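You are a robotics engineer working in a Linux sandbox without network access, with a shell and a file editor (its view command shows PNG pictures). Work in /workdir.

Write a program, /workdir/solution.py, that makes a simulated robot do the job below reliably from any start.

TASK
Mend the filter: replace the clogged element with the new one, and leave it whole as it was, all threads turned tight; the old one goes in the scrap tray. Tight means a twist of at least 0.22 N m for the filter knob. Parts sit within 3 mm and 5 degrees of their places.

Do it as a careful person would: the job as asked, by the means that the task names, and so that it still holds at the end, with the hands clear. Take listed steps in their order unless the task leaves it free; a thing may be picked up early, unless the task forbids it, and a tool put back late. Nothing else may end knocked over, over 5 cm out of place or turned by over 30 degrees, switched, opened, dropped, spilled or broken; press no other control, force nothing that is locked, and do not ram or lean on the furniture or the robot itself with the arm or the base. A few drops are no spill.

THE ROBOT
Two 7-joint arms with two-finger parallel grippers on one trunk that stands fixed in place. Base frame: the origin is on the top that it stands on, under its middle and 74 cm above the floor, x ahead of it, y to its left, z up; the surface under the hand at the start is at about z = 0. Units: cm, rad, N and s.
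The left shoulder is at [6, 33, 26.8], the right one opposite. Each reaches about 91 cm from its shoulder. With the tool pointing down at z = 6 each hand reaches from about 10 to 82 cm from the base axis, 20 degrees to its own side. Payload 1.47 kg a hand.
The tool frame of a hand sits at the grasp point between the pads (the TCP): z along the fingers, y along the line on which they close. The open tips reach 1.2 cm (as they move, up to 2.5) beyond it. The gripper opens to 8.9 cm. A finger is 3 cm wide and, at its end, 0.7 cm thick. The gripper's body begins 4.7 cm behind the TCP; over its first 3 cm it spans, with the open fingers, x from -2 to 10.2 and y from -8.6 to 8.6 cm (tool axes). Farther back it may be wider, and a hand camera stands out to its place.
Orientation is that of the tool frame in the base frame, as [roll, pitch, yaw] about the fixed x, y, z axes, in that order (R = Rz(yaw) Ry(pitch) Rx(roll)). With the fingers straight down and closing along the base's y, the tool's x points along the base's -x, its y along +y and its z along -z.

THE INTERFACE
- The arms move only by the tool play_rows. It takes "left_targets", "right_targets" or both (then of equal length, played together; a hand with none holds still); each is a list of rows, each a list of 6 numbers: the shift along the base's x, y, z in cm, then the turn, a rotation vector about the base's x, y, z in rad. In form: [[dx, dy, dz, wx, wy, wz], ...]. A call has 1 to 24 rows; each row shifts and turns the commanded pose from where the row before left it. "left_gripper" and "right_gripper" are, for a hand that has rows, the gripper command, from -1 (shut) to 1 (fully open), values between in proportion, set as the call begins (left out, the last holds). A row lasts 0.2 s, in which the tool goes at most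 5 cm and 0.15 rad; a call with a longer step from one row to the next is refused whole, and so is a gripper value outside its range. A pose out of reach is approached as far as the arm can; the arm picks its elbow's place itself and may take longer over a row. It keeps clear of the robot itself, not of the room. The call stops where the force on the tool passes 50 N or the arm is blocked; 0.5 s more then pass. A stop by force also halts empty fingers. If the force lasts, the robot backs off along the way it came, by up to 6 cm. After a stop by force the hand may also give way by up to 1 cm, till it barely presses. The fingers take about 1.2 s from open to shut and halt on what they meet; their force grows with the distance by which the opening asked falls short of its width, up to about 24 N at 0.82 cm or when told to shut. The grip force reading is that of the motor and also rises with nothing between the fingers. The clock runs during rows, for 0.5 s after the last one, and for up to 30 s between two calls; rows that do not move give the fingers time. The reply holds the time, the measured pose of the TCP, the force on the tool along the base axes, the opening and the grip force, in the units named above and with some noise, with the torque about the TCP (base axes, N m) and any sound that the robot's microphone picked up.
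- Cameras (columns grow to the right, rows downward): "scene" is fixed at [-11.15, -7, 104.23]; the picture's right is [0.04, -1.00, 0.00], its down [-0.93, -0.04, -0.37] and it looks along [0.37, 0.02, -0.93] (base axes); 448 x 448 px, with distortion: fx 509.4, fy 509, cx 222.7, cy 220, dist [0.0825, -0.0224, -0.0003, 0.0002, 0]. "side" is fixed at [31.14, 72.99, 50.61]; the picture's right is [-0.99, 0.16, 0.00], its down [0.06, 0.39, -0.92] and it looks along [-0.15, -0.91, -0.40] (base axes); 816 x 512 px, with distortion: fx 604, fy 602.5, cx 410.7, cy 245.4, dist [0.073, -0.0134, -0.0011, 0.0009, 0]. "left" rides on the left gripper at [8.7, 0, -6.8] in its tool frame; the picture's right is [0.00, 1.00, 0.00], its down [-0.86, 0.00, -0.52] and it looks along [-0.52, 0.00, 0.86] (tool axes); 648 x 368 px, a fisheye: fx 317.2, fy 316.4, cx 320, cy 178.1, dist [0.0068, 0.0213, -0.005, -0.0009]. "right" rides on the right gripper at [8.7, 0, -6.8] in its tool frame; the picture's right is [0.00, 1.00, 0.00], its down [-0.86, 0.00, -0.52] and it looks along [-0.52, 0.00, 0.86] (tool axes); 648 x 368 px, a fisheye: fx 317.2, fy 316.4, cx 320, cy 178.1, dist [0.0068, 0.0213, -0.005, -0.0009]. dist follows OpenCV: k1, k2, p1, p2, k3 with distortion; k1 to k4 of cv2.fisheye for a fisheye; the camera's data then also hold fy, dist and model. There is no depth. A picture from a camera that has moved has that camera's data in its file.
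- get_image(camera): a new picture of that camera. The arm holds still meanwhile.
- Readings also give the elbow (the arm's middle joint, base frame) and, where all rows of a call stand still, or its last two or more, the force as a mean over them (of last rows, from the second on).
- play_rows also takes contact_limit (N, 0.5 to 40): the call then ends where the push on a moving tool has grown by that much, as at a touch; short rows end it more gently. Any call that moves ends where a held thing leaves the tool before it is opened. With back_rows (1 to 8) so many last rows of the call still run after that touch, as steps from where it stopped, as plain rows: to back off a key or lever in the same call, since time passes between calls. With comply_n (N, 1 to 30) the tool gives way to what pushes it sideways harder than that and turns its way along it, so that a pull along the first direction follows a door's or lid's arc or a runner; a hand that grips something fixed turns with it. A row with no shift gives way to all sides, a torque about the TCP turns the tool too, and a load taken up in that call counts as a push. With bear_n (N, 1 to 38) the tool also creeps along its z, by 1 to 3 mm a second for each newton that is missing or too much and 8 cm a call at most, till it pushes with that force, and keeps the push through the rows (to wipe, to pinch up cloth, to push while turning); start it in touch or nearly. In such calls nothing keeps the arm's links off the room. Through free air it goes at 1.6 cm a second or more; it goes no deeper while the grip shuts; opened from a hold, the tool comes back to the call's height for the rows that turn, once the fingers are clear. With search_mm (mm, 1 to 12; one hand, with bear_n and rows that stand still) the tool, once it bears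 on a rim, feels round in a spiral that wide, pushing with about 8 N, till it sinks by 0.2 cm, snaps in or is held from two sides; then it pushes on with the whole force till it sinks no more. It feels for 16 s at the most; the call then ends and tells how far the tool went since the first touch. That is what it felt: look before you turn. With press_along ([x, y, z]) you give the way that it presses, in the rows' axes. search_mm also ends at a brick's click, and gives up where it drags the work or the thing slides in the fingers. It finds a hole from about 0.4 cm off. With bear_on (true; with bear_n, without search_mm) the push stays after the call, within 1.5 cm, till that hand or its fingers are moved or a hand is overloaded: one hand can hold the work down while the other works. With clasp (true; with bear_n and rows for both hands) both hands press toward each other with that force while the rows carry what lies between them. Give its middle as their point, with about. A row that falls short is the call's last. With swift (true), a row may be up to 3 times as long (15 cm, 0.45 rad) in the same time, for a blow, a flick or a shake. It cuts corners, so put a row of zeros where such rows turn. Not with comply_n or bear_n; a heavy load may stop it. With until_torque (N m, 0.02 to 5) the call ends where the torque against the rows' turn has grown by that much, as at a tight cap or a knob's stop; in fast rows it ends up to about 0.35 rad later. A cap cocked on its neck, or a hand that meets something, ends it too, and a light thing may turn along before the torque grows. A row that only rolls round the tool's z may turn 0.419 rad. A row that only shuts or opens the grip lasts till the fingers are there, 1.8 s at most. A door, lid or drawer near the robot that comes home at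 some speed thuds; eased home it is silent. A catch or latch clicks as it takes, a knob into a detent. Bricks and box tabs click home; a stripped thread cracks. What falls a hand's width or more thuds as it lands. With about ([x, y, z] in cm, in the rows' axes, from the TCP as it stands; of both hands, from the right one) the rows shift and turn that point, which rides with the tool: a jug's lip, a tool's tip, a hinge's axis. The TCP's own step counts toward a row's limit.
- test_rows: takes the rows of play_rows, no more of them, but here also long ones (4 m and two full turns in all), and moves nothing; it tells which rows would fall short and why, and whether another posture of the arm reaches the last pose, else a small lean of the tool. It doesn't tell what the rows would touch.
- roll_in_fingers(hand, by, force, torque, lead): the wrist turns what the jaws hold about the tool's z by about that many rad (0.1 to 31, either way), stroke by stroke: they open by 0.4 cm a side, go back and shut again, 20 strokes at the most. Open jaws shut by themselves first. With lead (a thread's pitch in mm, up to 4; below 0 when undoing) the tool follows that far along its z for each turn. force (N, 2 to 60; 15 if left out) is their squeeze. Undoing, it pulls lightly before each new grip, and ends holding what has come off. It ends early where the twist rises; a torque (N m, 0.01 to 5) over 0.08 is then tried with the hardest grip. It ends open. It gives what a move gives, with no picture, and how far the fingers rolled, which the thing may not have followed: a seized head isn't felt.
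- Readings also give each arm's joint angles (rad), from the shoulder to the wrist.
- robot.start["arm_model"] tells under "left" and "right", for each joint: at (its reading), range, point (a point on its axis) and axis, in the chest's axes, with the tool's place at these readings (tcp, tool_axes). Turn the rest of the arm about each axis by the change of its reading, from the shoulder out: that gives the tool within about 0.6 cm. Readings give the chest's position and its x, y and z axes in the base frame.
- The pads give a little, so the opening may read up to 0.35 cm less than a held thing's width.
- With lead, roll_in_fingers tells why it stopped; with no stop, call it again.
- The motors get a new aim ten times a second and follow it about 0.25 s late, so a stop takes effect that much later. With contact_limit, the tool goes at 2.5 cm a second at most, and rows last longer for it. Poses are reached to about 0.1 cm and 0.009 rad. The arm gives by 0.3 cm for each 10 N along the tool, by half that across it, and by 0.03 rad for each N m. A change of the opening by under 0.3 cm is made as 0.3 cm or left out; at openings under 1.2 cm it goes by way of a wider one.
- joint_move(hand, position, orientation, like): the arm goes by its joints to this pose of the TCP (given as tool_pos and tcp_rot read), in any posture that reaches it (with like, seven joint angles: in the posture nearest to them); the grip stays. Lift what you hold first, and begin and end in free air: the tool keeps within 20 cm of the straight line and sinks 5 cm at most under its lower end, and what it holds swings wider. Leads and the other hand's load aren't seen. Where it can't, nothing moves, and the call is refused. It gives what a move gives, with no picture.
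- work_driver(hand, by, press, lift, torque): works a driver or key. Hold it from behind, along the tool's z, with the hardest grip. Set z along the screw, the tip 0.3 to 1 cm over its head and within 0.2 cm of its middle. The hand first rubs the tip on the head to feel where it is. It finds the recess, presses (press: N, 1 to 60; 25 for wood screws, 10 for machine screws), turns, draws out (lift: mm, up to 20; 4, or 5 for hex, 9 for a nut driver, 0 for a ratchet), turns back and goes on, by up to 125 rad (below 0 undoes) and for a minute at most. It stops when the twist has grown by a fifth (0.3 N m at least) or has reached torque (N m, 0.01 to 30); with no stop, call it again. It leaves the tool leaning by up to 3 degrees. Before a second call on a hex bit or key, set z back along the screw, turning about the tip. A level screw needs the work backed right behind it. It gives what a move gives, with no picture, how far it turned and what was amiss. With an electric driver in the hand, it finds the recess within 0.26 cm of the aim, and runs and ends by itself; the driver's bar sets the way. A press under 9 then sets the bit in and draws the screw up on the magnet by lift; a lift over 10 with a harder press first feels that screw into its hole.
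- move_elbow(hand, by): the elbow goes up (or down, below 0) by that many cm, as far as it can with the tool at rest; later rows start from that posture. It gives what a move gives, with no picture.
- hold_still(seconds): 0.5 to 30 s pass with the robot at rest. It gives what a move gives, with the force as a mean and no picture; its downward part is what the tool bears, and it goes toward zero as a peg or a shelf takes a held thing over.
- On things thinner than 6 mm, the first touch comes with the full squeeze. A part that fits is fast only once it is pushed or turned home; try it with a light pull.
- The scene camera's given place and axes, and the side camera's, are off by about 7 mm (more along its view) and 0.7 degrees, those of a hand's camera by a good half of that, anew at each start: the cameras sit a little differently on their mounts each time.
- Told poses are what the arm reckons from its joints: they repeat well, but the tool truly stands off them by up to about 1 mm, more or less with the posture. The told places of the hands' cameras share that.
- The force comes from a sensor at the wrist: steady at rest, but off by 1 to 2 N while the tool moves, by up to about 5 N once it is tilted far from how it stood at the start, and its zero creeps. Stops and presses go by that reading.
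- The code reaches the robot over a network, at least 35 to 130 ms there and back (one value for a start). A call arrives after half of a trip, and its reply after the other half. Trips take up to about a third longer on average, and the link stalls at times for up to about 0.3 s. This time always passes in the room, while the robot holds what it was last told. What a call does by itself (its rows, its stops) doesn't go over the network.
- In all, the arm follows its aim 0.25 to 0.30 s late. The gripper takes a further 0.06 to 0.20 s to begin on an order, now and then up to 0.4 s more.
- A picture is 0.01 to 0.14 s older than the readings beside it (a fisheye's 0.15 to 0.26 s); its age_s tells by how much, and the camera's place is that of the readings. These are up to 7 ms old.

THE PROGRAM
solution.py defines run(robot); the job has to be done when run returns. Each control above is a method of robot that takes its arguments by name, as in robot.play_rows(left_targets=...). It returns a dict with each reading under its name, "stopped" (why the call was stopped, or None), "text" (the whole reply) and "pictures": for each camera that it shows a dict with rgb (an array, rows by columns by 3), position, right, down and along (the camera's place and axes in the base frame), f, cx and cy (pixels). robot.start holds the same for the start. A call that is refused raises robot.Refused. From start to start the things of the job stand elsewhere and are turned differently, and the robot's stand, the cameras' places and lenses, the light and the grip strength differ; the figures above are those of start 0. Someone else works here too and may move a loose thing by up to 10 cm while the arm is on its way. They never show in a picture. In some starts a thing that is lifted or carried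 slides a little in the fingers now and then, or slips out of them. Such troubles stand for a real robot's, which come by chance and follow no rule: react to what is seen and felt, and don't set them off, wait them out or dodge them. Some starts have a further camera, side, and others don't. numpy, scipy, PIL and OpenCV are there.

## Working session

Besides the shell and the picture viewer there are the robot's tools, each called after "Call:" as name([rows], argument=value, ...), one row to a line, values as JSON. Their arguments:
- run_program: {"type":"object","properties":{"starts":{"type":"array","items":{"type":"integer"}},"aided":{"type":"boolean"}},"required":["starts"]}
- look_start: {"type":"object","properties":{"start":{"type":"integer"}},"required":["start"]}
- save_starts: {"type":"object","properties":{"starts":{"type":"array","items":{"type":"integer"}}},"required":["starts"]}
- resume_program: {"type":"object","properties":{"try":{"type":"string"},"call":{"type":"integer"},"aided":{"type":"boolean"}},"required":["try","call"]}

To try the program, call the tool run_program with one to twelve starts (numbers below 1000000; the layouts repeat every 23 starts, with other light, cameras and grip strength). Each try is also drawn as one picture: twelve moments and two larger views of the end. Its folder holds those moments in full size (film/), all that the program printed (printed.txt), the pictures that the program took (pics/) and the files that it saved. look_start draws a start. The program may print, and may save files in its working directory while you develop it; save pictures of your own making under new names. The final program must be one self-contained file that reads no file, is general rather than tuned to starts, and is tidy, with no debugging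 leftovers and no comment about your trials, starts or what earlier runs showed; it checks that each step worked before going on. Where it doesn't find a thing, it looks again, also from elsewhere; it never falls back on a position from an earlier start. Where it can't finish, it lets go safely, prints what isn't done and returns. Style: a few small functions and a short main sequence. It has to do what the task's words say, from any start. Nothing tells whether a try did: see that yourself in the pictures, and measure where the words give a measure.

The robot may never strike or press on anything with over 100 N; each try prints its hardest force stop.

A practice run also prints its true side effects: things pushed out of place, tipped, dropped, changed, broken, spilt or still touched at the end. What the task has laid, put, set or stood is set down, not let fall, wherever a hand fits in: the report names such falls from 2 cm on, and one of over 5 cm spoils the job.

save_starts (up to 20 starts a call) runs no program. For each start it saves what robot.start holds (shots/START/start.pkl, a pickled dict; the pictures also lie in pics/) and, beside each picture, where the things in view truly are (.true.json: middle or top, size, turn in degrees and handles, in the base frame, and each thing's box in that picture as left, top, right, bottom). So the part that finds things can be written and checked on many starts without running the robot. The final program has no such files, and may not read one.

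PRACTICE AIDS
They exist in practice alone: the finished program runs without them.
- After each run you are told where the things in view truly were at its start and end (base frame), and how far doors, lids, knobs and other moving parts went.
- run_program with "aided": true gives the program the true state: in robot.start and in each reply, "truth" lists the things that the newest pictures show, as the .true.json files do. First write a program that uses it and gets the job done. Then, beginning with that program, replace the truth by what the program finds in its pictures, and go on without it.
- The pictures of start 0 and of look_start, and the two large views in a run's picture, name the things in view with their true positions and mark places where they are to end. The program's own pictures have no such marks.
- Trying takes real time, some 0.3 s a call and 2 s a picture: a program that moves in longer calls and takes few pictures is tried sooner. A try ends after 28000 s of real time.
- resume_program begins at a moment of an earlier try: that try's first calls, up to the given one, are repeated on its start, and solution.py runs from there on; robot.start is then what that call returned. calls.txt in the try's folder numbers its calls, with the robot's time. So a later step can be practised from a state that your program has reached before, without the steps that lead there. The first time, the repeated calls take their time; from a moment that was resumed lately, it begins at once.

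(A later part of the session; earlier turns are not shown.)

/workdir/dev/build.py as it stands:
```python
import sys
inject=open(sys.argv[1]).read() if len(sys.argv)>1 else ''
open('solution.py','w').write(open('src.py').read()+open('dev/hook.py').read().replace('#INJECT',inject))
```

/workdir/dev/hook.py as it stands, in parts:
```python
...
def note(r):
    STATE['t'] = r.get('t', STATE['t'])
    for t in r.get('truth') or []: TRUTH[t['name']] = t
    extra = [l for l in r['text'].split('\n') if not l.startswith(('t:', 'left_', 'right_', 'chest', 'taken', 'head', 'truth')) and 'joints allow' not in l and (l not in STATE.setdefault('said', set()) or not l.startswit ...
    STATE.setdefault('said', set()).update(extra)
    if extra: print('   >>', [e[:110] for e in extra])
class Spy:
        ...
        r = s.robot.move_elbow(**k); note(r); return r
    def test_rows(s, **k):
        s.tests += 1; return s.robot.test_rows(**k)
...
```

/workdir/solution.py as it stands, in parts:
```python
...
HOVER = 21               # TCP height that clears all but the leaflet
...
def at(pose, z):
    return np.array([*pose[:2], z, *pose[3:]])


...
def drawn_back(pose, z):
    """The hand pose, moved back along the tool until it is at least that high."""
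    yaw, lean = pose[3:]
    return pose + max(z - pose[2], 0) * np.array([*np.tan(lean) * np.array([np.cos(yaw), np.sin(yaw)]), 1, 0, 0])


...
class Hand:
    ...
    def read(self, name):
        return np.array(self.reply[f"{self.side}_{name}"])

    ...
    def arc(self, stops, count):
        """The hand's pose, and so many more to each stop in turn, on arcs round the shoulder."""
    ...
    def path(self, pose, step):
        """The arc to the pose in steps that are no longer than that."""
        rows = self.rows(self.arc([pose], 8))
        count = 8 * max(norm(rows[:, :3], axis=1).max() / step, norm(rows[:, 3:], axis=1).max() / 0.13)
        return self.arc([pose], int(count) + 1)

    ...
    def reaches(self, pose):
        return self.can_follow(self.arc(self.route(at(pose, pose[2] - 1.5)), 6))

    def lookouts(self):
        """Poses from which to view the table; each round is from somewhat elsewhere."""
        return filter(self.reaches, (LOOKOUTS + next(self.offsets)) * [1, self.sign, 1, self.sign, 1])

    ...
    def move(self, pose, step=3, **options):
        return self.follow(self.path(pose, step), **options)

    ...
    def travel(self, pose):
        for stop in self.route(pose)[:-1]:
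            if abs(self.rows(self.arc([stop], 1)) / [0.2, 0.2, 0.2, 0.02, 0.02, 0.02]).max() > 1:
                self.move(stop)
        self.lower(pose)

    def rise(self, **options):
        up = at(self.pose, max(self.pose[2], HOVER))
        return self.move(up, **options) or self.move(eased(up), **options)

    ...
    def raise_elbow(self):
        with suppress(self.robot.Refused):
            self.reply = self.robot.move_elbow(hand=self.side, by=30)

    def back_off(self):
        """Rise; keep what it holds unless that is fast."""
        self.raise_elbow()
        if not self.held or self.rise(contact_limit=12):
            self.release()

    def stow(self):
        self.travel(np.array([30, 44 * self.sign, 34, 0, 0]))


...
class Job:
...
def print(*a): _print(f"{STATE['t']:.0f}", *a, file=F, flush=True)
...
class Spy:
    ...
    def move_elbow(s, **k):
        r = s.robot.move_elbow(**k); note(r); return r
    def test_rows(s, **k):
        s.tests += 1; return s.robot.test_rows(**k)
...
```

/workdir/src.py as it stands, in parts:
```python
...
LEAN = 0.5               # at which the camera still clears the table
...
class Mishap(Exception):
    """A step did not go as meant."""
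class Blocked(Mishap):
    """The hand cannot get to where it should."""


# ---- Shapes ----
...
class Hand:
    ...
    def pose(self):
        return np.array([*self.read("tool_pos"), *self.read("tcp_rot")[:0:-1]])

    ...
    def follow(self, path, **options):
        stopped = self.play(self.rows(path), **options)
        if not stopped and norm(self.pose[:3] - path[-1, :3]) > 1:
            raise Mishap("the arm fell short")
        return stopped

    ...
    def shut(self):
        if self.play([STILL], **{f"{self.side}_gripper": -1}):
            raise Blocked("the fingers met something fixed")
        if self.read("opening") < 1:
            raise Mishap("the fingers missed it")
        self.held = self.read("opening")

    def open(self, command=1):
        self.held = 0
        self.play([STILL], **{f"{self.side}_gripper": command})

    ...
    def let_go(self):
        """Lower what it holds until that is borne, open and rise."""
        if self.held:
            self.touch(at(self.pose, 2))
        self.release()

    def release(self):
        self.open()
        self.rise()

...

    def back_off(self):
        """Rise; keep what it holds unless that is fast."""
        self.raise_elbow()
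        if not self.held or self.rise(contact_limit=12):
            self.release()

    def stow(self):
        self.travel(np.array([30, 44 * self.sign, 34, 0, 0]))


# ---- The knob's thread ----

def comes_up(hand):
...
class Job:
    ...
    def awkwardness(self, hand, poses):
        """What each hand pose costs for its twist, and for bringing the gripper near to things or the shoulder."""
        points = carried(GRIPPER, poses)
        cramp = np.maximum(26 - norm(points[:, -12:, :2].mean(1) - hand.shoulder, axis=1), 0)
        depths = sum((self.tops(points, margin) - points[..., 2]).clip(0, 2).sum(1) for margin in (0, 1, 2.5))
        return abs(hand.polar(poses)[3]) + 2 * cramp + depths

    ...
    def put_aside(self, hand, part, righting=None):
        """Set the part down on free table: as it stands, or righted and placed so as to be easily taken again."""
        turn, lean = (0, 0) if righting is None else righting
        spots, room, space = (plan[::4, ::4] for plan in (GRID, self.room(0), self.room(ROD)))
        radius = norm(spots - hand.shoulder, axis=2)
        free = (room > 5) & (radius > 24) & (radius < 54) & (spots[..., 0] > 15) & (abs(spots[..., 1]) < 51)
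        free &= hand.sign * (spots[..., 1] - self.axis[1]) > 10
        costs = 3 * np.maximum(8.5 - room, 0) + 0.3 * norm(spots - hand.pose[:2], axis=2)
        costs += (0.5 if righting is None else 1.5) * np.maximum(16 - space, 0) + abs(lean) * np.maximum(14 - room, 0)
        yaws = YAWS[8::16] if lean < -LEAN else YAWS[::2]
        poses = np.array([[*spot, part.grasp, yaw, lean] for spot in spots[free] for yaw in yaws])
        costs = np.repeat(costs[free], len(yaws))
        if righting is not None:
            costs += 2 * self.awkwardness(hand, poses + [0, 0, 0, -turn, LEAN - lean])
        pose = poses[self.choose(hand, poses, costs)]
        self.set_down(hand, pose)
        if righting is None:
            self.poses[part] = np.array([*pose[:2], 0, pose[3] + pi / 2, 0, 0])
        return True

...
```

```bash
cd /workdir && f() { awk -v a=$2 -v b=$3 '$1>=a && $1<=b' runs/048_start$1/log.txt | grep -v "carry z\|out of reach, appr" | cut -c1-175; }; echo ==1; f 1 1380 1700; echo ==2; f 2 800 880; echo ==6; f 6 1960 2090 | head -30
```

```text
==1
1397 confirm plate [33.91 17.94  1.6   0.    3.14  0.  ] shift [-0.19  0.15  0.  ] truth [33.9, 17.8, 0.8] yaw -5.0 tilt 180 
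1406 confirm plate [33.92 17.83  1.6   0.    3.14  0.  ] shift [ 0.   -0.11  0.  ] truth [33.9, 17.8, 0.8] yaw -5.0 tilt 180 
1409 take plate lean 0.00 held 5.37 at [33.93 17.79  2.97  1.38  0.  ] 
1409 choose [26.05 50.02 11.95  0.79  0.  ] twist 0.08 of 32 tests 1 
1421 touch True z 12.04 to 10.55 
1439 choose [32.   28.    2.9   1.57 -1.05] twist 1.76 of 204 tests 2 
1461    >> ['the left wrist leant on something, up to 56 N', 'hardest press of base, trunk or arm so far: 55 N', 'stops so far: 1', 'stopped in row 17 (left hand): the arm was
1461 touch True z 3.94 to 1.50 
1462    >> ['the left wrist leant on something, up to 14 N']
1488 search plate [32.31 25.44  0.    0.    0.    0.  ] mid [32.31 25.44  0.8 ] truth [32.2, 25.5, 0.8] yaw 19.0 tilt 0 cpu 12.2
1488 choose [32.31 25.44  2.9   5.5   0.  ] twist -0.51 of 96 tests 8 
1505 confirm plate [32.38 25.39  0.    0.    0.    0.  ] shift [ 0.07 -0.05  0.  ] truth [32.2, 25.5, 0.8] yaw 19.0 tilt 0 
1513 confirm plate [32.3 25.4  0.   0.   0.   0. ] shift [-0.08  0.    0.  ] truth [32.2, 25.5, 0.8] yaw 19.0 tilt 0 
1515 take plate True held 2.05 at [32.29 25.38  2.88 -0.79  0.01] 
1515 choose [32.36  4.98 11.8   0.98  0.  ] twist 1.80 of 32 tests 1 
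1524 DROP plate at [34.03 14.33 20.98  0.22 -0.  ]
1526    >> ['heard: thud']
1526 The plate: dropped on purpose.
1547 search plate [47.96 27.92  1.6   0.    3.14  0.  ] mid [47.96 27.92  0.8 ] truth [47.9, 28.0, 0.8] yaw -91.0 tilt 180 cpu 9.9
1576 search hood [26.06 50.09  0.    0.    0.    0.  ] mid [26.06 50.09  4.53] truth [25.8, 50.0, 4.5] yaw -141.0 tilt 0 cpu 12.1
1576 choose [26.06 50.09 10.85  1.57  1.05] twist 0.87 of 32 tests 14 
1576 choose [47.96 27.92  2.9   2.16  0.5 ] twist 2.28 of 96 tests 1 
1590 confirm plate [47.91 28.01  1.6   0.    3.14  0.  ] shift [-0.05  0.09  0.  ] truth [47.9, 28.0, 0.8] yaw -91.0 tilt 180 
1599 confirm plate [47.98 27.9   1.6   0.    3.14  0.  ] shift [ 0.07 -0.11  0.  ] truth [47.9, 28.0, 0.8] yaw -91.0 tilt 180 
1602 take plate lean 0.50 held 5.29 at [47.97 27.9   2.89  2.17  0.49] 
1602 choose [26.06 50.09 11.95  0.79  0.49] twist 0.08 of 32 tests 1 
1618 touch True z 11.94 to 10.55 
1636 choose [32.   28.    2.9   1.57 -1.05] twist 1.76 of 204 tests 2 
1658    >> ['the left wrist leant on something, up to 12 N', 'stops so far: 2', 'stopped in row 18 (left hand): the arm was blocked (hand on something outside); the commanded 
1658 touch True z 4.33 to 1.50 
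1660    >> ['the left wrist leant on something, up to 10 N']
1661    >> ['the left wrist leant on something, up to 4 N']
1686 search plate [32.57 25.2   0.    0.    0.    0.  ] mid [32.57 25.2   0.8 ] truth [32.4, 25.2, 0.8] yaw 167.0 tilt 0 cpu 9.2
1686 choose [32.57 25.2   2.9   5.3   0.  ] twist -0.70 of 96 tests 8 
1699 confirm plate [32.57 25.15  0.    0.    0.    0.  ] shift [ 0.   -0.05  0.  ] truth [32.4, 25.2, 0.8] yaw 167.0 tilt 0 
==2
801 confirm plate [27.49 11.31  1.6   0.    3.14  0.  ] shift [0.19 0.23 0.  ] truth [27.4, 11.2, 0.8] yaw -165.0 tilt 180 
804 take plate lean -0.50 held 5.0 at [27.46 11.21  2.97 -1.77 -0.5 ] 
804 choose [30.01 21.95 11.95  4.52 -0.5 ] twist -1.34 of 32 tests 1 
812 touch True z 12.01 to 10.55 
830 choose [30.   40.    2.9   1.57 -1.05] twist 1.29 of 158 tests 2 
858    >> ['stops so far: 1, the hardest at 50 N', 'stopped in row 18 (left hand): the force on the tool passed its limit at 50 N (the readings are from after the']
858 touch True z 3.64 to 1.50 
==6
1965 confirm knob [32.07 51.68  0.    1.56  0.    0.  ] shift [ 0.08 -0.06  0.02] truth [32.0, 51.6, 1.5] yaw -1.0 tilt 0 
1974 confirm knob [31.91 51.66  0.    1.56  0.    0.  ] shift [-0.16 -0.02  0.  ] truth [32.0, 51.6, 1.5] yaw -1.0 tilt 0 
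1977 take knob True held 1.32 at [31.88 51.61  3.83 -0.   -0.01] 
1983 DROP knob at [36.99 26.99 20.95  0.74  0.  ]
1984    >> ['heard: thud']
1984 The knob: dropped on purpose.
2006 search knob [38.3  24.25  1.25  5.25  1.78  0.  ] mid [39.34 22.72  1.11] truth [39.0, 22.9, 0.9] yaw 31.0 tilt 102 cpu 7.7
2006 choose [39.49 22.23  2.9   8.59  0.5 ] twist 2.61 of 96 tests 8 
2016 confirm knob [38.2  24.14  1.25  5.26  1.78  0.  ] shift [-0.09 -0.11  0.01] truth [39.0, 22.9, 0.9] yaw 31.0 tilt 102 
2026 confirm knob [38.09 24.2   1.25  5.31  1.78  0.  ] shift [-0.11  0.06  0.05] truth [39.0, 22.9, 0.9] yaw 31.0 tilt 102 
2030 take knob lean 0.50 held 4.63 at [39.41 22.13  2.92  2.37  0.49] 
2030 The knob: it is out of reach.
2049 The knob: the arm fell short.
2051 The knob: the arm fell short.
2052 The knob: the arm fell short.
2054 The knob: the arm fell short.
2056 The knob: the arm fell short.
2057 The knob: the arm fell short.
2059 The knob: the arm fell short.
2061 The knob: the arm fell short.
2062 The knob: the arm fell short.
2064 The knob: the arm fell short.
2066 The knob: the arm fell short.
2068 The knob: the arm fell short.
2069 The knob: the arm fell short.
2071 The knob: the arm fell short.
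2073 The knob: the arm fell short.
2074 The knob: the arm fell short.
2074 LOST knob truth [38.9, 22.9, 4.6] yaw 31.0 tilt 101
2081 touch True z 2.92 to 2.00 
```

```bash
cd /workdir && for s in 1 2 3 4 8 10 12 13; do echo == $s; awk '/ 1.05\] twist.*of 32/{p=1} p{print} /search plate/{p=0}' runs/048_start$s/log.txt | grep -v "carry z\|out of reach, appr\|confirm\|of 96\|pull" | awk '/ 1.05\] twist/{printf "\n%s hood %s %s yaw %s: ", $1,$3,$4,$6; next} /The /{printf "%s | ", substr($0,index($0,":")+2,30)} /search plate/{printf "-> %s", substr($0,index($0,"truth"),45)} /DROP/{printf "DROP | "}'; echo; done
```

```text
== 1

797 hood [25.91 50.09 yaw 1.57: -> truth [41.9, 45.9, 0.8] yaw -111.0 tilt 0 cpu
1378 hood [26.05 50.02 yaw 1.57: -> truth [32.2, 25.5, 0.8] yaw 19.0 tilt 0 cpu 1
1576 hood [26.06 50.09 yaw 1.57: -> truth [32.4, 25.2, 0.8] yaw 167.0 tilt 0 cpu 
== 2

770 hood [30.01 21.95 yaw 4.71: -> truth [29.9, 37.9, 0.8] yaw -10.0 tilt 0 cpu 
== 3

750 hood [24.02 50.15 yaw 1.57: -> truth [32.0, 18.5, 0.8] yaw -24.0 tilt 0 cpu 
2221 hood [24.04 50.22 yaw 1.57: -> truth [30.0, 30.4, 0.8] yaw 23.0 tilt 0 cpu 1
== 4

2026 hood [28.84 8.48 yaw 1.57: nothing bears it. | it is no longer where it was. | -> truth [28.1, 46.0, 0.8] yaw -136.0 tilt 0 cpu
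2155 hood [29.41 9.26 yaw 1.37: nothing bears it. | it is no longer where it was. | -> truth [28.1, 46.0, 0.8] yaw -136.0 tilt 0 cpu
2332 hood [32.92 16.44 yaw 3.34: nothing bears it. | it is no longer where it was. | -> truth [28.1, 46.0, 0.8] yaw -136.0 tilt 0 cpu
2466 hood [ 4.86 yaw 10.85: nothing bears it. | it is no longer where it was. | -> truth [28.1, 46.0, 0.8] yaw -136.0 tilt 0 cpu
2616 hood [29.03 9.22 yaw 4.71: the fingers missed it. | the arm fell short. | -> truth [36.7, 8.9, 1.1] yaw -12.0 tilt 159 cpu
2832 hood [ 4.96 yaw 10.85: something is in the way. | -> truth [36.7, 8.9, 1.1] yaw -12.0 tilt 160 cpu
2921 hood [32.7 19.32 yaw 1.57: something is in the way. | -> truth [36.8, 8.9, 1.0] yaw -11.0 tilt 164 cpu
3011 hood [33.21 20.41 yaw 3.53: something is in the way. | -> truth [35.5, 5.6, 0.8] yaw -19.0 tilt 179 cpu
3106 hood [33.37 20.25 yaw 3.53: something is in the way. | -> truth [35.5, 6.5, 0.8] yaw -18.0 tilt 180 cpu
3208 hood [33.35 20.28 yaw 3.53: something is in the way. | -> truth [35.5, 6.7, 0.8] yaw -19.0 tilt 180 cpu
3309 hood [33.29 20.27 yaw 3.53: something is in the way. | DROP | dropped on purpose. | DROP | dropped on purpose. | DROP | dropped on purpose. | it slipped out of the fingers. | DROP | dropped on purpose. | 296 The knob bears a twist of  | 
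== 8

760 hood [38.16 25.8 yaw 3.73: -> truth [29.6, 38.5, 0.8] yaw 161.0 tilt 0 cpu 
1714 hood [38.11 25.88 yaw 3.73: -> truth [30.0, 41.8, 0.8] yaw -68.0 tilt 180 cp
1868 hood [38.17 25.9 yaw 3.73: -> truth [29.9, 41.5, 0.8] yaw 73.0 tilt 0 cpu 9
== 10

1401 hood [33.91 41.85 yaw 4.71: -> truth [30.0, 26.0, 0.8] yaw -44.0 tilt 0 cpu 
== 12

1011 hood [38.05 50.34 yaw 4.71: -> truth [38.4, 23.5, 0.8] yaw 66.0 tilt 0 cpu 1
== 13

1702 hood [32.13 31.79 yaw 1.77: it is no longer where it was. | -> truth [39.5, 18.8, 1.1] yaw 59.0 tilt 159 cpu
1843 hood [32.13 31.77 yaw 1.77: it is no longer where it was. | -> truth [39.5, 18.8, 1.1] yaw 59.0 tilt 159 cpu
1973 hood [32.16 31.82 yaw 1.77: something is in the way. | -> truth [24.3, 51.2, 0.8] yaw 170.0 tilt 0 cpu 
```

```bash
cd /workdir && awk '$1>=2028 && $1<=2053' runs/048_start6/log.txt | cut -c1-300; grep -n " 20[2-5][0-9]" runs/048_start6/calls.txt | head -5; tail -75 runs/048_start6/calls.txt | cut -c1-200 | head -50; grep -H -B4 "fell short" runs/048_start{0,1,2,3,4,7,8,10,12,13,14}/log.txt | cut -c1-220 | grep -v "carry z"
```

```text
2030 take knob lean 0.50 held 4.63 at [39.41 22.13  2.92  2.37  0.49] 
2030 The knob: it is out of reach.
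2046    >> ['left hand out of reach, approached as far as the arm can: row 1']
2049    >> ["left hand out of reach, approached as far as the arm can: row 2 (row 2: the arm would meet the robot's body; s"]
2049 The knob: the arm fell short.
2050    >> ['left hand out of reach, approached as far as the arm can: row 1']
2051    >> ["left hand out of reach, approached as far as the arm can: row 1 (row 1: the arm would meet the robot's body; s"]
2051 The knob: the arm fell short.
2052    >> ['left hand out of reach, approached as far as the arm can: row 1']
2052    >> ["left hand out of reach, approached as far as the arm can: row 1 (row 1: the arm would meet the robot's body; s"]
2052 The knob: the arm fell short.
2053    >> ['left hand out of reach, approached as far as the arm can: row 1']
1214:1214 2026.4 s play_rows
1215:1215 2026.4 s get_image
1216:1216 2028.1 s play_rows
1217:1217 2030.2 s play_rows
1218:1218 2030.4 s test_rows
1484 2044.0 s test_rows
1485 2044.0 s test_rows
1486 2044.1 s test_rows
1487 2044.1 s test_rows
1488 2044.2 s test_rows
1489 2044.2 s test_rows
1490 2044.3 s test_rows
1491 2044.3 s test_rows
1492 2044.4 s test_rows
1493 2044.4 s test_rows
1494 2044.5 s test_rows
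1495 2044.5 s test_rows
1496 2044.6 s test_rows
1497 2044.6 s test_rows
1498 2044.7 s test_rows
1499 2044.7 s test_rows
1500 2044.8 s test_rows
1501 2044.8 s test_rows
1502 2044.9 s test_rows
1503 2044.9 s test_rows
1504 2045.0 s test_rows
1505 2045.0 s test_rows
1506 2045.1 s test_rows
1507 2045.1 s test_rows
1508 2045.2 s test_rows
1509 2045.2 s test_rows
1510 2045.3 s test_rows
1511 2045.3 s test_rows
1512 2045.4 s test_rows
1513 2045.4 s test_rows
1514 2045.5 s test_rows
1515 2045.5 s test_rows
1516 2045.6 s test_rows
1517 2045.6 s test_rows
1518 2046.5 s move_elbow
1519 2048.9 s play_rows
1520 2049.8 s move_elbow
1521 2050.6 s play_rows
1522 2051.5 s move_elbow
1523 2052.3 s play_rows
1524 2053.2 s move_elbow
1525 2054.0 s play_rows
1526 2054.9 s move_elbow
1527 2055.7 s play_rows
1528 2056.6 s move_elbow
1529 2057.4 s play_rows
1530 2058.3 s move_elbow
1531 2059.1 s play_rows
1532 2060.0 s move_elbow
1533 2060.8 s play_rows
runs/048_start4/log.txt-2662 touch True z 14.73 to 13.95 
runs/048_start4/log.txt-2667    >> ['left hand out of reach, approached as far as the arm can: row 1']
runs/048_start4/log.txt-2676 The plate: the fingers missed it.
runs/048_start4/log.txt-2677    >> ['left hand out of reach, approached as far as the arm can: row 1']
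runs/048_start4/log.txt:2681 The plate: the arm fell short.
--
runs/048_start7/log.txt-1495 search new element [28.44 37.04  0.    0.    0.    0.  ] mid [28.44 37.04  2.75] truth [28.2, 37.0, 2.8] yaw -56.0 tilt 0 
runs/048_start7/log.txt-1495 choose [28.44 37.04  5.4   1.77  0.  ] twist 1.59 of 96 tests 16 
runs/048_start7/log.txt-1498 confirm new element [28.25 37.02  0.    0.    0.    0.  ] shift [-0.19 -0.02  0.  ] truth [28.2, 37.0, 2.8] yaw -56.0 tilt 0 
runs/048_start7/log.txt-1505    >> ["left hand out of reach, approached as far as the arm can: row 6 (row 6: the arm would meet the robot's body; s"]
runs/048_start7/log.txt:1505 The new element: the arm fell short.
--
runs/048_start12/log.txt-1386 search new element [28.42 34.26  0.    0.    0.    0.  ] mid [28.42 34.26  2.75] truth [28.4, 34.1, 2.8] yaw -173.0 tilt 0 cpu 2.9
runs/048_start12/log.txt-1386 choose [28.42 34.26  5.4   1.18  0.  ] twist 1.12 of 96 tests 18 
runs/048_start12/log.txt-1391 confirm new element [28.45 34.16  0.    0.    0.    0.  ] shift [ 0.03 -0.1   0.  ] truth [28.4, 34.1, 2.8] yaw -173.0 tilt 0 
runs/048_start12/log.txt-1397    >> ["left hand out of reach, approached as far as the arm can: row 6 (row 6: the arm would meet the robot's body; s"]
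runs/048_start12/log.txt:1397 The new element: the arm fell short.
--
runs/048_start13/log.txt-1278 search new element [ 3.07 10.25  2.8   5.12  1.54  0.  ] mid [4.17 7.73 2.89] truth [3.7, 8.0, 2.8] yaw 19.0 tilt 90 cpu 4.8
runs/048_start13/log.txt-1278 choose [4.51 6.95 4.22 6.7  0.  ] twist 2.04 of 12 tests 12 
runs/048_start13/log.txt-1289 confirm new element [ 2.91 10.53  2.8   5.06  1.54  0.  ] shift [-0.16  0.28 -0.07] truth [3.7, 8.1, 2.8] yaw 19.0 tilt 90 
runs/048_start13/log.txt-1297    >> ["left hand out of reach, approached as far as the arm can: row 6 (row 6: the arm would meet the robot's body; s"]
runs/048_start13/log.txt:1297 The new element: the arm fell short.
```

```bash
cd /workdir && f() { awk -v a=$2 -v b=$3 '$1>=a && $1<=b' runs/048_start$1/log.txt | grep -v "carry z\|out of reach, appr" | cut -c1-175; }; echo ==3; f 3 2480 2920 | head -50; echo ==8; f 8 1250 1300; echo == 4; f 4 700 1200 | head -60
```

```text
==3
2483 search hood [31.13 15.68  0.    0.    0.    0.  ] mid [31.13 15.68  4.53] truth [31.0, 15.6, 4.5] yaw -68.0 tilt 0 cpu 9.9
2483 choose [31.13 15.68 10.25  3.73  0.  ] twist -1.95 of 96 tests 8 
2500 confirm hood [30.92 15.54  0.    0.    0.    0.  ] shift [-0.21 -0.14  0.  ] truth [31.0, 15.6, 4.5] yaw -68.0 tilt 0 
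2506 confirm hood [30.95 15.58  0.    0.    0.    0.  ] shift [0.03 0.04 0.  ] truth [31.0, 15.6, 4.5] yaw -68.0 tilt 0 
2509 take hood True held 3.51 at [30.94 15.58 10.26 -2.54  0.  ] 
2509 choose [22.29  5.03 13.65  0.39  0.  ] twist 1.44 of 32 tests 1 
2514 DROP hood at [29.23 12.52 22.73 -1.78 -0.  ]
2515    >> ['heard: thud']
2515 The hood: dropped on purpose.
2539 search hood [22.22 37.96  4.25  4.47  1.58  0.  ] mid [21.38 33.86  4.22] truth [21.1, 33.5, 4.2] yaw -14.0 tilt 90 cpu 9.5
2551 The hood: it is out of reach.
2577 search hood [22.32 38.06  4.23  4.45  1.57  0.  ] mid [21.39 34.01  4.21] truth [21.1, 33.5, 4.2] yaw -14.0 tilt 90 cpu 9.7
2589 The hood: it is out of reach.
2615 search hood [22.31 37.86  4.23  4.45  1.58  0.  ] mid [21.39 33.8   4.22] truth [21.1, 33.5, 4.2] yaw -14.0 tilt 90 cpu 13.0
2631 The hood: it is out of reach.
2658 search hood [20.66 30.99  4.19  1.32  1.51  0.  ] mid [21.52 35.07  4.41] truth [21.1, 33.5, 4.2] yaw -14.0 tilt 90 cpu 12.1
2658 choose [23.12 40.72  6.12  1.32  0.5 ] twist 0.90 of 6 tests 135 
2672 confirm hood [20.51 31.5   4.19  1.31  1.51  0.  ] shift [-0.15  0.51 -0.01] truth [21.1, 33.5, 4.2] yaw -14.0 tilt 90 
2680 The hood: it is no longer where it was.
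2705 search hood [22.36 38.01  4.21  4.45  1.57  0.  ] mid [21.44 33.96  4.21] truth [21.1, 33.5, 4.2] yaw -14.0 tilt 90 cpu 12.6
2720 The hood: it is out of reach.
2746 search hood [23.92 33.94  8.48  3.45  2.54  0.  ] mid [22.02 33.33  5.43] truth [21.1, 33.5, 4.2] yaw -14.0 tilt 90 cpu 12.6
2746 choose [23.38 33.77  8.95  6.59  0.5 ] twist 0.26 of 6 tests 50 
2761 The hood: it is no longer where it was.
2785 search hood [20.65 31.02  4.44  1.32  1.61  0.  ] mid [21.54 35.1   4.32] truth [21.1, 33.5, 4.2] yaw -14.0 tilt 90 cpu 12.1
2785 choose [23.17 40.75  5.39  1.32  0.5 ] twist 0.89 of 6 tests 9 
2799 confirm hood [20.4  31.46  4.44  1.3   1.61  0.  ] shift [-0.25  0.43 -0.02] truth [21.1, 33.5, 4.2] yaw -14.0 tilt 90 
2807 confirm hood [20.27 31.35  4.44  1.28  1.61  0.  ] shift [-0.13 -0.11 -0.02] truth [21.1, 33.5, 4.2] yaw -14.0 tilt 90 
2810 The hood: the fingers missed it.
2835 search hood [22.34 38.01  4.23  4.45  1.57  0.  ] mid [21.42 33.95  4.21] truth [21.1, 33.5, 4.2] yaw -14.0 tilt 90 cpu 10.4
2848 The hood: it is out of reach.
2874 search hood [20.52 31.05  4.2   1.29  1.55  0.  ] mid [21.49 35.06  4.28] truth [21.1, 33.5, 4.2] yaw -14.0 tilt 90 cpu 6.6
2874 choose [23.3  40.7   5.74  1.29  0.5 ] twist 0.87 of 6 tests 51 
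2882 confirm hood [20.35 31.4   4.2   1.31  1.55  0.  ] shift [-0.17  0.35  0.02] truth [21.1, 33.5, 4.2] yaw -14.0 tilt 90 
2890 The hood: it is no longer where it was.
2916 search hood [23.45 33.85  8.82  3.51  2.65  0.  ] mid [21.89 33.25  5.41] truth [21.1, 33.5, 4.2] yaw -14.0 tilt 90 cpu 6.7
2916 LOST hood truth [21.1, 33.5, 4.2] yaw -14.0 tilt 90
==8
1258 search new element [24.42  2.87  3.4   0.    0.    0.  ] mid [24.42  2.87  6.15] truth [24.8, 3.4, 7.0] yaw 91.0 tilt 0 cpu 3.4
1258 choose [24.42  2.87  8.8   2.36  0.  ] twist -2.91 of 96 tests 7 
1271 confirm new element [25.11  3.01  3.4   0.    0.    0.  ] shift [0.69 0.14 0.  ] truth [24.8, 3.4, 7.0] yaw 91.0 tilt 0 
1277 confirm new element [25.33  2.56  3.4   0.    0.    0.  ] shift [ 0.22 -0.45  0.  ] truth [24.8, 3.4, 7.0] yaw 91.0 tilt 0 
1284 take new element True held 5.8 at [24.39  1.46  9.57  2.33  0.  ] 
1284 choose [22.29 -0.03  8.8   2.36  0.  ] twist -2.81 of 32 tests 1 
1286 The new element: it is held fast.
1288    >> ['stops so far: 1, the hardest at 55 N', 'stopped in row 2 (left hand): the force on the tool passed its limit at 55 N (the readings are from after the ']
1288 The new element: stopped in row 2 (left hand): the force on the tool passed its limit at 55 N (the readings are from after the stop); the commanded pose is now the measur
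1294 choose [26.  18.   5.4  0.   0. ] twist 0.64 of 512 tests 2 
== 4
715 take hood True held 3.32 at [27.44 10.04 13.7  -1.18  0.01] 
715 choose [30.   28.   10.25  3.53  0.  ] twist -2.54 of 608 tests 1 
723 DROP hood at [30.45 25.39 22.58 -2.51 -0.  ]
725    >> ['heard: thud']
725 The hood: dropped on purpose.
749 search hood [42.44 -2.25  1.2   2.96  0.29  0.  ] mid [41.45 -2.07  5.19] truth [34.5, 15.8, 5.1] yaw -149.0 tilt 124 cpu 17.3
749 choose [39.57 -1.72 11.02  3.55  0.5 ] twist -1.93 of 96 tests 8 
774 The hood: it is no longer where it was.
798 search hood [27.58 10.08  3.4   3.13  0.    0.  ] mid [27.58 10.08  7.92] truth [34.5, 15.8, 5.1] yaw -149.0 tilt 124 cpu 17.3
798 choose [27.37 10.01 13.65  4.9   0.  ] twist -0.56 of 96 tests 7 
826 The hood: the fingers missed it.
851 search hood [5.05 3.26 9.05 0.   3.14 0.  ] mid [5.05 3.26 4.53] truth [34.5, 15.8, 5.1] yaw -149.0 tilt 124 cpu 16.5
851 choose [5.05 3.26 9.35 0.59 0.5 ] twist 2.19 of 96 tests 7 
873 The hood: it is no longer where it was.
895 search hood [27.63 16.55  7.89  4.96  0.45  0.  ] mid [28.01 15.06 11.44] truth [34.5, 15.8, 5.1] yaw -149.0 tilt 124 cpu 14.3
895 choose [28.72 12.21 17.12  8.1   0.  ] twist 2.56 of 96 tests 7 
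912 The hood: it is no longer where it was.
936 search hood [ 4.86 -1.45  9.05  0.    3.14  0.  ] mid [ 4.86 -1.45  4.53] truth [34.5, 15.8, 5.1] yaw -149.0 tilt 124 cpu 16.0
936 choose [ 4.86 -1.45  9.35  5.89  0.5 ] twist 1.21 of 96 tests 7 
957 confirm hood [ 4.08 -0.9   9.05  0.    3.14  0.  ] shift [-0.78  0.55  0.  ] truth [34.5, 15.8, 5.1] yaw -149.0 tilt 124 
964 The hood: it is no longer where it was.
988 search hood [ 4.55 10.71  9.49  4.35  2.23  0.  ] mid [3.56 8.1  7.33] truth [34.5, 15.8, 5.1] yaw -149.0 tilt 124 cpu 17.2
988 choose [ 4.27  9.97 10.18  7.49  0.  ] twist 2.86 of 6 tests 7 
1011 The hood: it is no longer where it was.
1034 search hood [41.99 -1.93  1.18  3.44  0.29  0.  ] mid [41.04 -2.22  5.19] truth [34.5, 15.8, 5.1] yaw -149.0 tilt 124 cpu 15.1
1034 choose [39.23 -2.78 11.02  3.44  0.5 ] twist -2.02 of 96 tests 7 
1057 confirm hood [40.56 -0.73  1.18  3.44  0.29  0.  ] shift [-1.43  1.2  -0.  ] truth [34.5, 15.8, 5.1] yaw -149.0 tilt 124 
1063 confirm hood [39.09 -1.44  1.18  3.57  0.29  0.  ] shift [-1.48 -0.71  0.13] truth [34.5, 15.8, 5.1] yaw -149.0 tilt 124 
1066 The hood: the fingers missed it.
1092 search hood [27.8   9.71  3.4   0.    0.    0.  ] mid [27.8   9.71  7.93] truth [34.5, 15.8, 5.1] yaw -149.0 tilt 124 cpu 15.7
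1092 choose [27.37 10.01 13.65  3.53  0.  ] twist -1.93 of 96 tests 7 
1122 The hood: the fingers missed it.
1150 search hood [4.88 3.   9.05 0.   3.14 0.  ] mid [4.88 3.   4.53] truth [34.5, 15.8, 5.1] yaw -149.0 tilt 124 cpu 16.2
1150 choose [4.88 3.   9.35 0.59 0.5 ] twist 2.20 of 96 tests 7 
1171 The hood: it is no longer where it was.
1194 search hood [42.36 -2.13  1.14  3.06  0.27  0.  ] mid [41.41 -2.05  5.17] truth [34.5, 15.8, 5.1] yaw -149.0 tilt 124 cpu 15.8
1194 LOST hood truth [34.5, 15.8, 5.1] yaw -149.0 tilt 124
```

```bash
cd /workdir && python dev/build.py && cat >> solution.py <<'E'

def _exp(robot):
    job = Job(robot); h = job.left
    def st(tag): print(tag, h.pose, 'tw %.2f' % h.twist, h.read('joint angles'), h.read('elbow'))
    def test(tag, path):
        rows = h.rows(path[np.linspace(0, len(path) - 1, 25).round().astype(int)])
        print('  test', tag, robot.test_rows(left_targets=rows.tolist())['text'][:500].replace('\n', ' / '))
    job.right.stow()
    for grip in ([39.41, 22.13, 3.3, 2.37, 0.5], [39.41, 22.13, 3.3, 2.6, 0.5], [36, 24, 3.3, 2.4, 0.5]):
      try:
        grip = np.array(grip)
        h.travel(np.array([37, 27, 21, 0.74, 0])); h.back_off()
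        for l in h.lookouts(): h.travel(l)
        st('surveyed'); print('reaches', h.reaches(grip))
        h.travel(drawn_back(grip, HOVER)); st('back'); h.travel(grip); st('grip')
        for rep in range(2):
            test('up', h.arc([at(h.pose, 21)], 24))
            test('along', h.arc([drawn_back(h.pose, 21)], 24))
            test('unlean', h.arc([at(h.pose, 21) * [1, 1, 1, 1, 0]], 24))
            test('untwist', h.arc([at(h.pose, 21) - [0, 0, 0, 0.5, 0]], 24))
            test('both', h.arc([(at(h.pose, 21) - [0, 0, 0, 0.5, 0]) * [1, 1, 1, 1, 0]], 24))
            if rep == 0: h.raise_elbow(); st('elbow up'); print(h.reply['text'][-300:])
        try: h.rise()
        except Mishap as m:
            print('M', m, h.reply['text'][:600]); st('short')
            h.reply = robot.move_elbow(hand='left', by=-15); st('elbow down'); test('up', h.arc([at(h.pose, 21)], 24))
            h.move((at(h.pose, 21) - [0, 0, 0, 0.5, 0]) * [1, 1, 1, 1, 0])
        st('end')
      except Mishap as m: print('MISHAP', m); st('mishap')
_run = _exp
E
```

```text
(no output)
```

Call:
run_program(starts=[6], aided=true)

```text
start 6: the program ran to its end; ended at 105 s after 82 calls; force stops 0; side effects: none; picture: runs/049_start6/film.png
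truly, at the start (base frame, cm): new element middle [30.2, 38.0, 2.8], turned -160.0 degrees; hold-down plate middle [27.3, 10.0, 9.7], turned -90.0 degrees; filter hood middle [27.3, 10.0, 7.9], turned -90.0 degrees; filter knob middle [27.3, 10.0, 14.0], turned -90.0 degrees; clogged element middle [27.3, 10.0, 6.2], turned -90.0 degrees; tray top [30.8, -23.0, 0.4], turned -90.0 degrees; leaflet middle [53.7, 2.3, 13.3], turned -77.0 degrees; tool box lid middle [60.2, 57.0, 16.7], turned to -0.0 degrees (shut 0.0, open 105.0)
truly, at the end (base frame, cm): new element middle [30.2, 38.0, 2.8], turned -160.0 degrees; hold-down plate middle [27.3, 10.0, 9.7], turned -90.0 degrees; filter hood middle [27.3, 10.0, 7.9], turned -90.0 degrees; filter knob middle [27.3, 10.0, 14.0], turned -90.0 degrees; clogged element middle [27.3, 10.0, 6.2], turned -90.0 degrees; tray top [30.8, -23.0, 0.4], turned -90.0 degrees; leaflet middle [53.7, 2.3, 13.3], turned -77.0 degrees; scrap tray middle [30.8, -23.0, 1.8], turned -90.0 degrees
truly, parts that move: tool box lid turns from 0 (shut) to 105 (open) degrees: -0 at the start, -0 to -0 on the way, -0 at the end
```

```bash
cd /workdir && cut -c1-420 runs/049_start6/log.txt
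```

```text
14    >> ['left hand out of reach, approached as far as the arm can: row 1']
34 surveyed [28.   47.97 33.97  1.57  0.  ] tw 0.98 [-0.76 -0.73  0.11  2.33  0.07  1.54  0.89] [-4.9 21.8 52.2]
34 reaches True
37 back [32.49 28.84 20.99  2.37  0.49] tw 2.52 [-0.62 -1.18  0.41  2.95  0.89  1.26  1.7 ] [-13.3   16.71  42.5 ]
46 grip [39.4  22.22  3.32  2.37  0.5 ] tw 2.68 [-0.89  0.06  1.26  2.72  1.97  0.14  0.78] [12.09 32.48 55.89]
46   test up every row is in reach
46   test along every row is in reach
46   test unlean every row is in reach
46   test untwist every row is in reach
46   test both every row is in reach
47    >> ['left hand out of reach, approached as far as the arm can: row 1']
47 elbow up [39.39 22.21  3.33  2.37  0.5 ] tw 2.68 [-0.89  0.06  1.26  2.72  1.97  0.14  0.79] [12.   32.51 55.91]
47 0, 0.1, -0.1]
right_torque: [-0.02, -0.01, -0.01]
right_opening: 8.88
right_gripper_force: 0.1
right_joint angles: [-0.188, -0.74, -0.155, 2.332, -0.103, 1.546, -0.3]
right_elbow: [-9.8, -30.8, 51.9]
chest position: [0.01, -0.02, 26.81]
chest axes: [[1.0, 0.0, 0.0], [0.0, 1.0, 0.0], [0.0, 0.0, 1.0]]
47   test up every row is in reach
47   test along every row is in reach
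47   test unlean every row is in reach
47   test untwist every row is in reach
47   test both every row is in reach
50 end [39.42 22.18 21.03  2.37  0.49] tw 2.68 [-0.57 -0.89  0.69  2.77  1.08  1.01  1.81] [-9.1  19.3  48.51]
55    >> ['left hand out of reach, approached as far as the arm can: row 1']
75 surveyed [24.97 39.9  34.    1.07  0.  ] tw 0.72 [-0.91 -1.02  0.28  2.43  0.24  1.71  0.35] [-6.49 14.49 46.5 ]
75 reaches True
79 back [31.13 27.26 20.95  2.6   0.5 ] tw 2.83 [-0.79 -1.59  0.6   3.    1.08  1.54  1.91] [-12.48  10.    30.7 ]
88 grip [39.41 22.2   3.27  2.59  0.51] tw 2.91 [-1.22 -0.24  1.71  2.74  2.16  0.27  1.03] [ 8.31 24.1  55.1 ]
88   test up every row is in reach
88   test along every row is in reach
88   test unlean every row is in reach
88   test untwist every row is in reach
88   test both every row is in reach
90    >> ['left hand out of reach, approached as far as the arm can: row 1']
90 elbow up [39.42 22.19  3.29  2.59  0.51] tw 2.91 [-1.39 -0.14  1.85  2.71  2.25  0.19  0.88] [10.   26.71 55.6 ]
90 .1, 0.2, 0.1]
right_torque: [-0.02, -0.01, 0.0]
right_opening: 8.88
right_gripper_force: 0.0
right_joint angles: [-0.188, -0.74, -0.155, 2.332, -0.103, 1.546, -0.302]
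right_elbow: [-9.8, -30.8, 51.9]
chest position: [0.01, -0.02, 26.81]
chest axes: [[1.0, 0.0, 0.0], [0.0, 1.0, 0.0], [0.0, 0.0, 1.0]]
90   test up every row is in reach
90   test along every row is in reach
90   test unlean every row is in reach
90   test untwist every row is in reach
90   test both every row is in reach
92 end [39.41 22.19 20.98  2.6   0.5 ] tw 2.91 [-1.8   0.52  2.34  2.42  2.54 -0.65  0.38] [ 7.12 45.   53.98]
98    >> ['left hand out of reach, approached as far as the arm can: row 1']
105    >> ['left hand out of reach, approached as far as the arm can: row 1 (row 1: joint 5, 6 at its end (1 is at the sho']
105 MISHAP the arm fell short
105 mishap [42.71  3.85 33.85  0.47 -0.  ] tw 1.14 [ 0.6   0.6   0.15  0.89  3.05 -1.65 -1.95] [22.8 20.5 48. ]
105 torques [] 0
105 END 104 MB
```

```bash
cd /workdir && python - <<'E'
s=open('src.py').read()
s=s.replace('''    """The hand cannot get to where it should."""

''','''    """The hand cannot get to the part."""


class Cramped(Mishap):
    """The arm is at its limits."""

''')
s=s.replace('raise Mishap("the arm fell short")','raise Cramped("the arm fell short")')
old=s[s.index("    def back_off("):s.index("    def stow(")]
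new='''    def back_off(self):
        """Rise, and keep what it holds unless that is fast; if it is stuck or its wrist has flipped, start afresh."""
        self.raise_elbow()
        with suppress(Cramped):
            if not self.held or self.rise(contact_limit=12):
                self.release()
        if self.pose[2] < HOVER - 1 or self.read("joint angles")[5] < 0:
            position, orientation, like = (self.robot.start[f"{self.side}_{name}"]
                                           for name in ("tool_pos", "tcp_rot", "joint angles"))
            self.reply = self.robot.joint_move(hand=self.side, position=position, orientation=orientation, like=like)

'''
s=s.replace(old,new)
s=s.replace("""            costs += 2 * self.awkwardness(hand, poses + [0, 0, 0, -turn, LEAN - lean])
""","""            costs += 2 * self.awkwardness(hand, poses + [0, 0, 0, -turn, LEAN - lean])
            costs += 6 * (lean < -LEAN) * self.awkwardness(hand, poses)
""")
open('src.py','w').write(s)
h=open('dev/hook.py').read()
if 'def joint_move' not in h:
    h=h.replace("    def test_rows(s, **k):","    def joint_move(s, **k):\n        print('JOINT MOVE'); r = s.robot.joint_move(**k); note(r); return r\n    def test_rows(s, **k):")
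    open('dev/hook.py','w').write(h)
E
python dev/build.py && cat >> solution.py <<'E'

def _exp(robot):
    job = Job(robot); h = job.left
    def st(tag): print(tag, h.pose, 'tw %.2f' % h.twist, h.read('joint angles'), h.read('elbow'), h.read('opening'))
    job.right.stow()
    for grip in ([39.41, 22.13, 3.3, 2.6, 0.5], [39.41, 22.13, 3.3, 2.7, 0.5], [36, 24, 3.3, 2.6, 0.5], [39.41, 22.13, 3.3, 2.45, 0.5]):
      try:
        grip = np.array(grip)
        h.travel(np.array([37, 27, 21, 0.74, 0])); h.back_off()
        for l in h.lookouts(): h.travel(l)
        st('surveyed'); print('reaches', h.reaches(grip))
        h.travel(drawn_back(grip, HOVER)); st('back'); h.travel(grip); st('grip')
        h.back_off(); st('end')
      except Mishap as m: print('MISHAP', m); st('mishap'); h.back_off(); st('after')
      except robot.Refused as m: print('REFUSED', m)
    h.travel(np.array([30.2, 38, 5.4, 1.5, 0])); h.shut(); h.move(at(h.pose, 8)); st('low')
    try:
        h.reply = robot.joint_move(hand='left', position=robot.start['left_tool_pos'], orientation=robot.start['left_tcp_rot'], like=robot.start['left_joint angles']); st('unwound')
    except robot.Refused as m: print('REFUSED', m)
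    h.travel(np.array([30.2, 38, 6.4, 1.5, 0])); h.let_go()
_run = _exp
E
```

```text
(no output)
```

Call:
run_program(starts=[6], aided=true)

```text
start 6: the program ran to its end; ended at 231 s after 119 calls; force stops 0; side effects: none; picture: runs/050_start6/film.png
truly, at the start (base frame, cm): new element middle [30.2, 38.0, 2.8], turned -160.0 degrees; hold-down plate middle [27.3, 10.0, 9.7], turned -90.0 degrees; filter hood middle [27.3, 10.0, 7.9], turned -90.0 degrees; filter knob middle [27.3, 10.0, 14.0], turned -90.0 degrees; clogged element middle [27.3, 10.0, 6.2], turned -90.0 degrees; tray top [30.8, -23.0, 0.4], turned -90.0 degrees; leaflet middle [53.7, 2.3, 13.3], turned -77.0 degrees; tool box lid middle [60.2, 57.0, 16.7], turned to -0.0 degrees (shut 0.0, open 105.0)
truly, at the end (base frame, cm): new element middle [30.3, 38.0, 2.8], turned -160.0 degrees; hold-down plate middle [27.3, 10.0, 9.7], turned -90.0 degrees; filter hood middle [27.3, 10.0, 7.9], turned -90.0 degrees; filter knob middle [27.3, 10.0, 14.0], turned -90.0 degrees; clogged element middle [27.3, 10.0, 6.2], turned -90.0 degrees; tray top [30.8, -23.0, 0.4], turned -90.0 degrees; tool box lid middle [60.2, 57.0, 16.7], turned to -0.0 degrees (shut 0.0, open 105.0); scrap tray middle [30.8, -23.0, 1.8], turned -90.0 degrees; tool box middle [60.3, 57.0, 6.2], turned -87.0 degrees
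truly, parts that move: tool box lid turns from 0 (shut) to 105 (open) degrees: -0 at the start, -0 to -0 on the way, -0 at the end
```

```bash
cd /workdir && cut -c1-300 runs/050_start6/log.txt
```

```text
14    >> ['left hand out of reach, approached as far as the arm can: row 1']
34 surveyed [28.   47.97 33.97  1.57  0.  ] tw 0.98 [-0.76 -0.73  0.11  2.33  0.07  1.54  0.89] [-4.9 21.8 52.2] 8.88
34 reaches True
37 back [31.16 27.08 21.06  2.6   0.5 ] tw 2.83 [-0.59 -1.48  0.53  3.02  0.97  1.35  2.03] [-16.5   14.81  33.9 ] 8.88
46 grip [39.43 22.2   3.34  2.6   0.5 ] tw 2.91 [-1.2  -0.24  1.69  2.75  2.12  0.28  1.07] [ 8.09 23.98 55.09] 8.88
48    >> ['left hand out of reach, approached as far as the arm can: row 1']
51 JOINT MOVE
56 end [33.5  31.97 39.96 -3.14 -0.  ] tw -3.10 [ 0.93 -0.8  -0.49  2.09 -0.35  1.77 -2.64] [-2.51 48.69 50.59] 8.88
64    >> ['left hand out of reach, approached as far as the arm can: row 1']
84 surveyed [24.98 40.   33.98  1.07  0.  ] tw 0.72 [-0.82 -1.    0.24  2.43  0.2   1.69  0.41] [-8.01 16.23 47.  ] 8.88
84 reaches True
88 back [30.71 26.29 20.95  2.7   0.5 ] tw 2.96 [-0.61 -1.63  0.6   3.04  1.03  1.43  2.15] [-16.5   13.71  29.5 ] 8.88
98 grip [39.41 22.19  3.33  2.7   0.5 ] tw 3.01 [-1.16 -0.33  1.71  2.75  2.18  0.28  1.2 ] [ 6.68 21.5  54.29] 8.88
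99    >> ['left hand out of reach, approached as far as the arm can: row 1']
102 JOINT MOVE
107 end [33.5  31.98 39.96 -3.14  0.  ] tw -3.10 [ 0.93 -0.8  -0.49  2.09 -0.35  1.77 -2.63] [-2.6  48.71 50.59] 8.88
115    >> ['left hand out of reach, approached as far as the arm can: row 1']
135 surveyed [33.03 53.99 34.06  2.07  0.  ] tw 1.41 [-0.69 -0.46  0.02  2.16  0.01  1.45  1.4 ] [-0.29 27.6  55.41] 8.88
135 reaches True
138 back [27.78 29.01 21.    2.6   0.5 ] tw 2.78 [-0.46 -1.62  0.27  3.1   0.69  1.38  2.12] [-19.79  18.6   30.51] 8.88
148 grip [35.96 23.97  3.3   2.6   0.5 ] tw 2.89 [-0.12 -0.07  0.53  2.8   2.37  0.14  0.67] [ 8.79 30.59 56.31] 8.88
149    >> ['left hand out of reach, approached as far as the arm can: row 1']
152 end [35.9  23.96 20.9   2.59  0.49] tw 2.89 [-0.14 -0.99  0.38  2.95  0.74  0.79  2.3 ] [-15.3   28.11  46.99] 8.88
156    >> ['left hand out of reach, approached as far as the arm can: row 1']
176 surveyed [28.07 47.93 33.96  1.57  0.  ] tw 0.98 [-0.72 -0.73  0.08  2.33  0.06  1.53  0.91] [-5.49 22.41 52.1 ] 8.88
176 reaches True
179 back [31.96 28.41 21.02  2.45  0.49] tw 2.63 [-0.58 -1.26  0.42  2.98  0.89  1.26  1.82] [-14.89  16.71  40.4 ] 8.88
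188 grip [39.34 22.17  3.29  2.45  0.5 ] tw 2.76 [-0.21  0.03  0.62  2.71  2.11  0.14  0.76] [11.71 31.11 56.01] 8.88
189    >> ['left hand out of reach, approached as far as the arm can: row 1']
193 end [39.39 22.17 21.03  2.44  0.5 ] tw 2.76 [-0.29 -0.78  0.5   2.81  0.9   0.8   2.02] [-9.89 25.6  50.79] 8.88
205 low [30.16 37.99  7.91  1.51 -0.01] tw 1.30 [-0.39 -0.54  0.25  3.    0.19  0.67  1.18] [-3.41 27.69 54.62] 5.57
205 JOINT MOVE
210 unwound [33.45 31.92 39.94 -3.14  0.  ] tw -3.10 [ 0.93 -0.8  -0.49  2.09 -0.35  1.77 -2.64] [-2.59 48.71 50.6 ] 5.57
227 touch True z 5.39 to 2.00 
231 torques [] 0
231 END 104 MB
```

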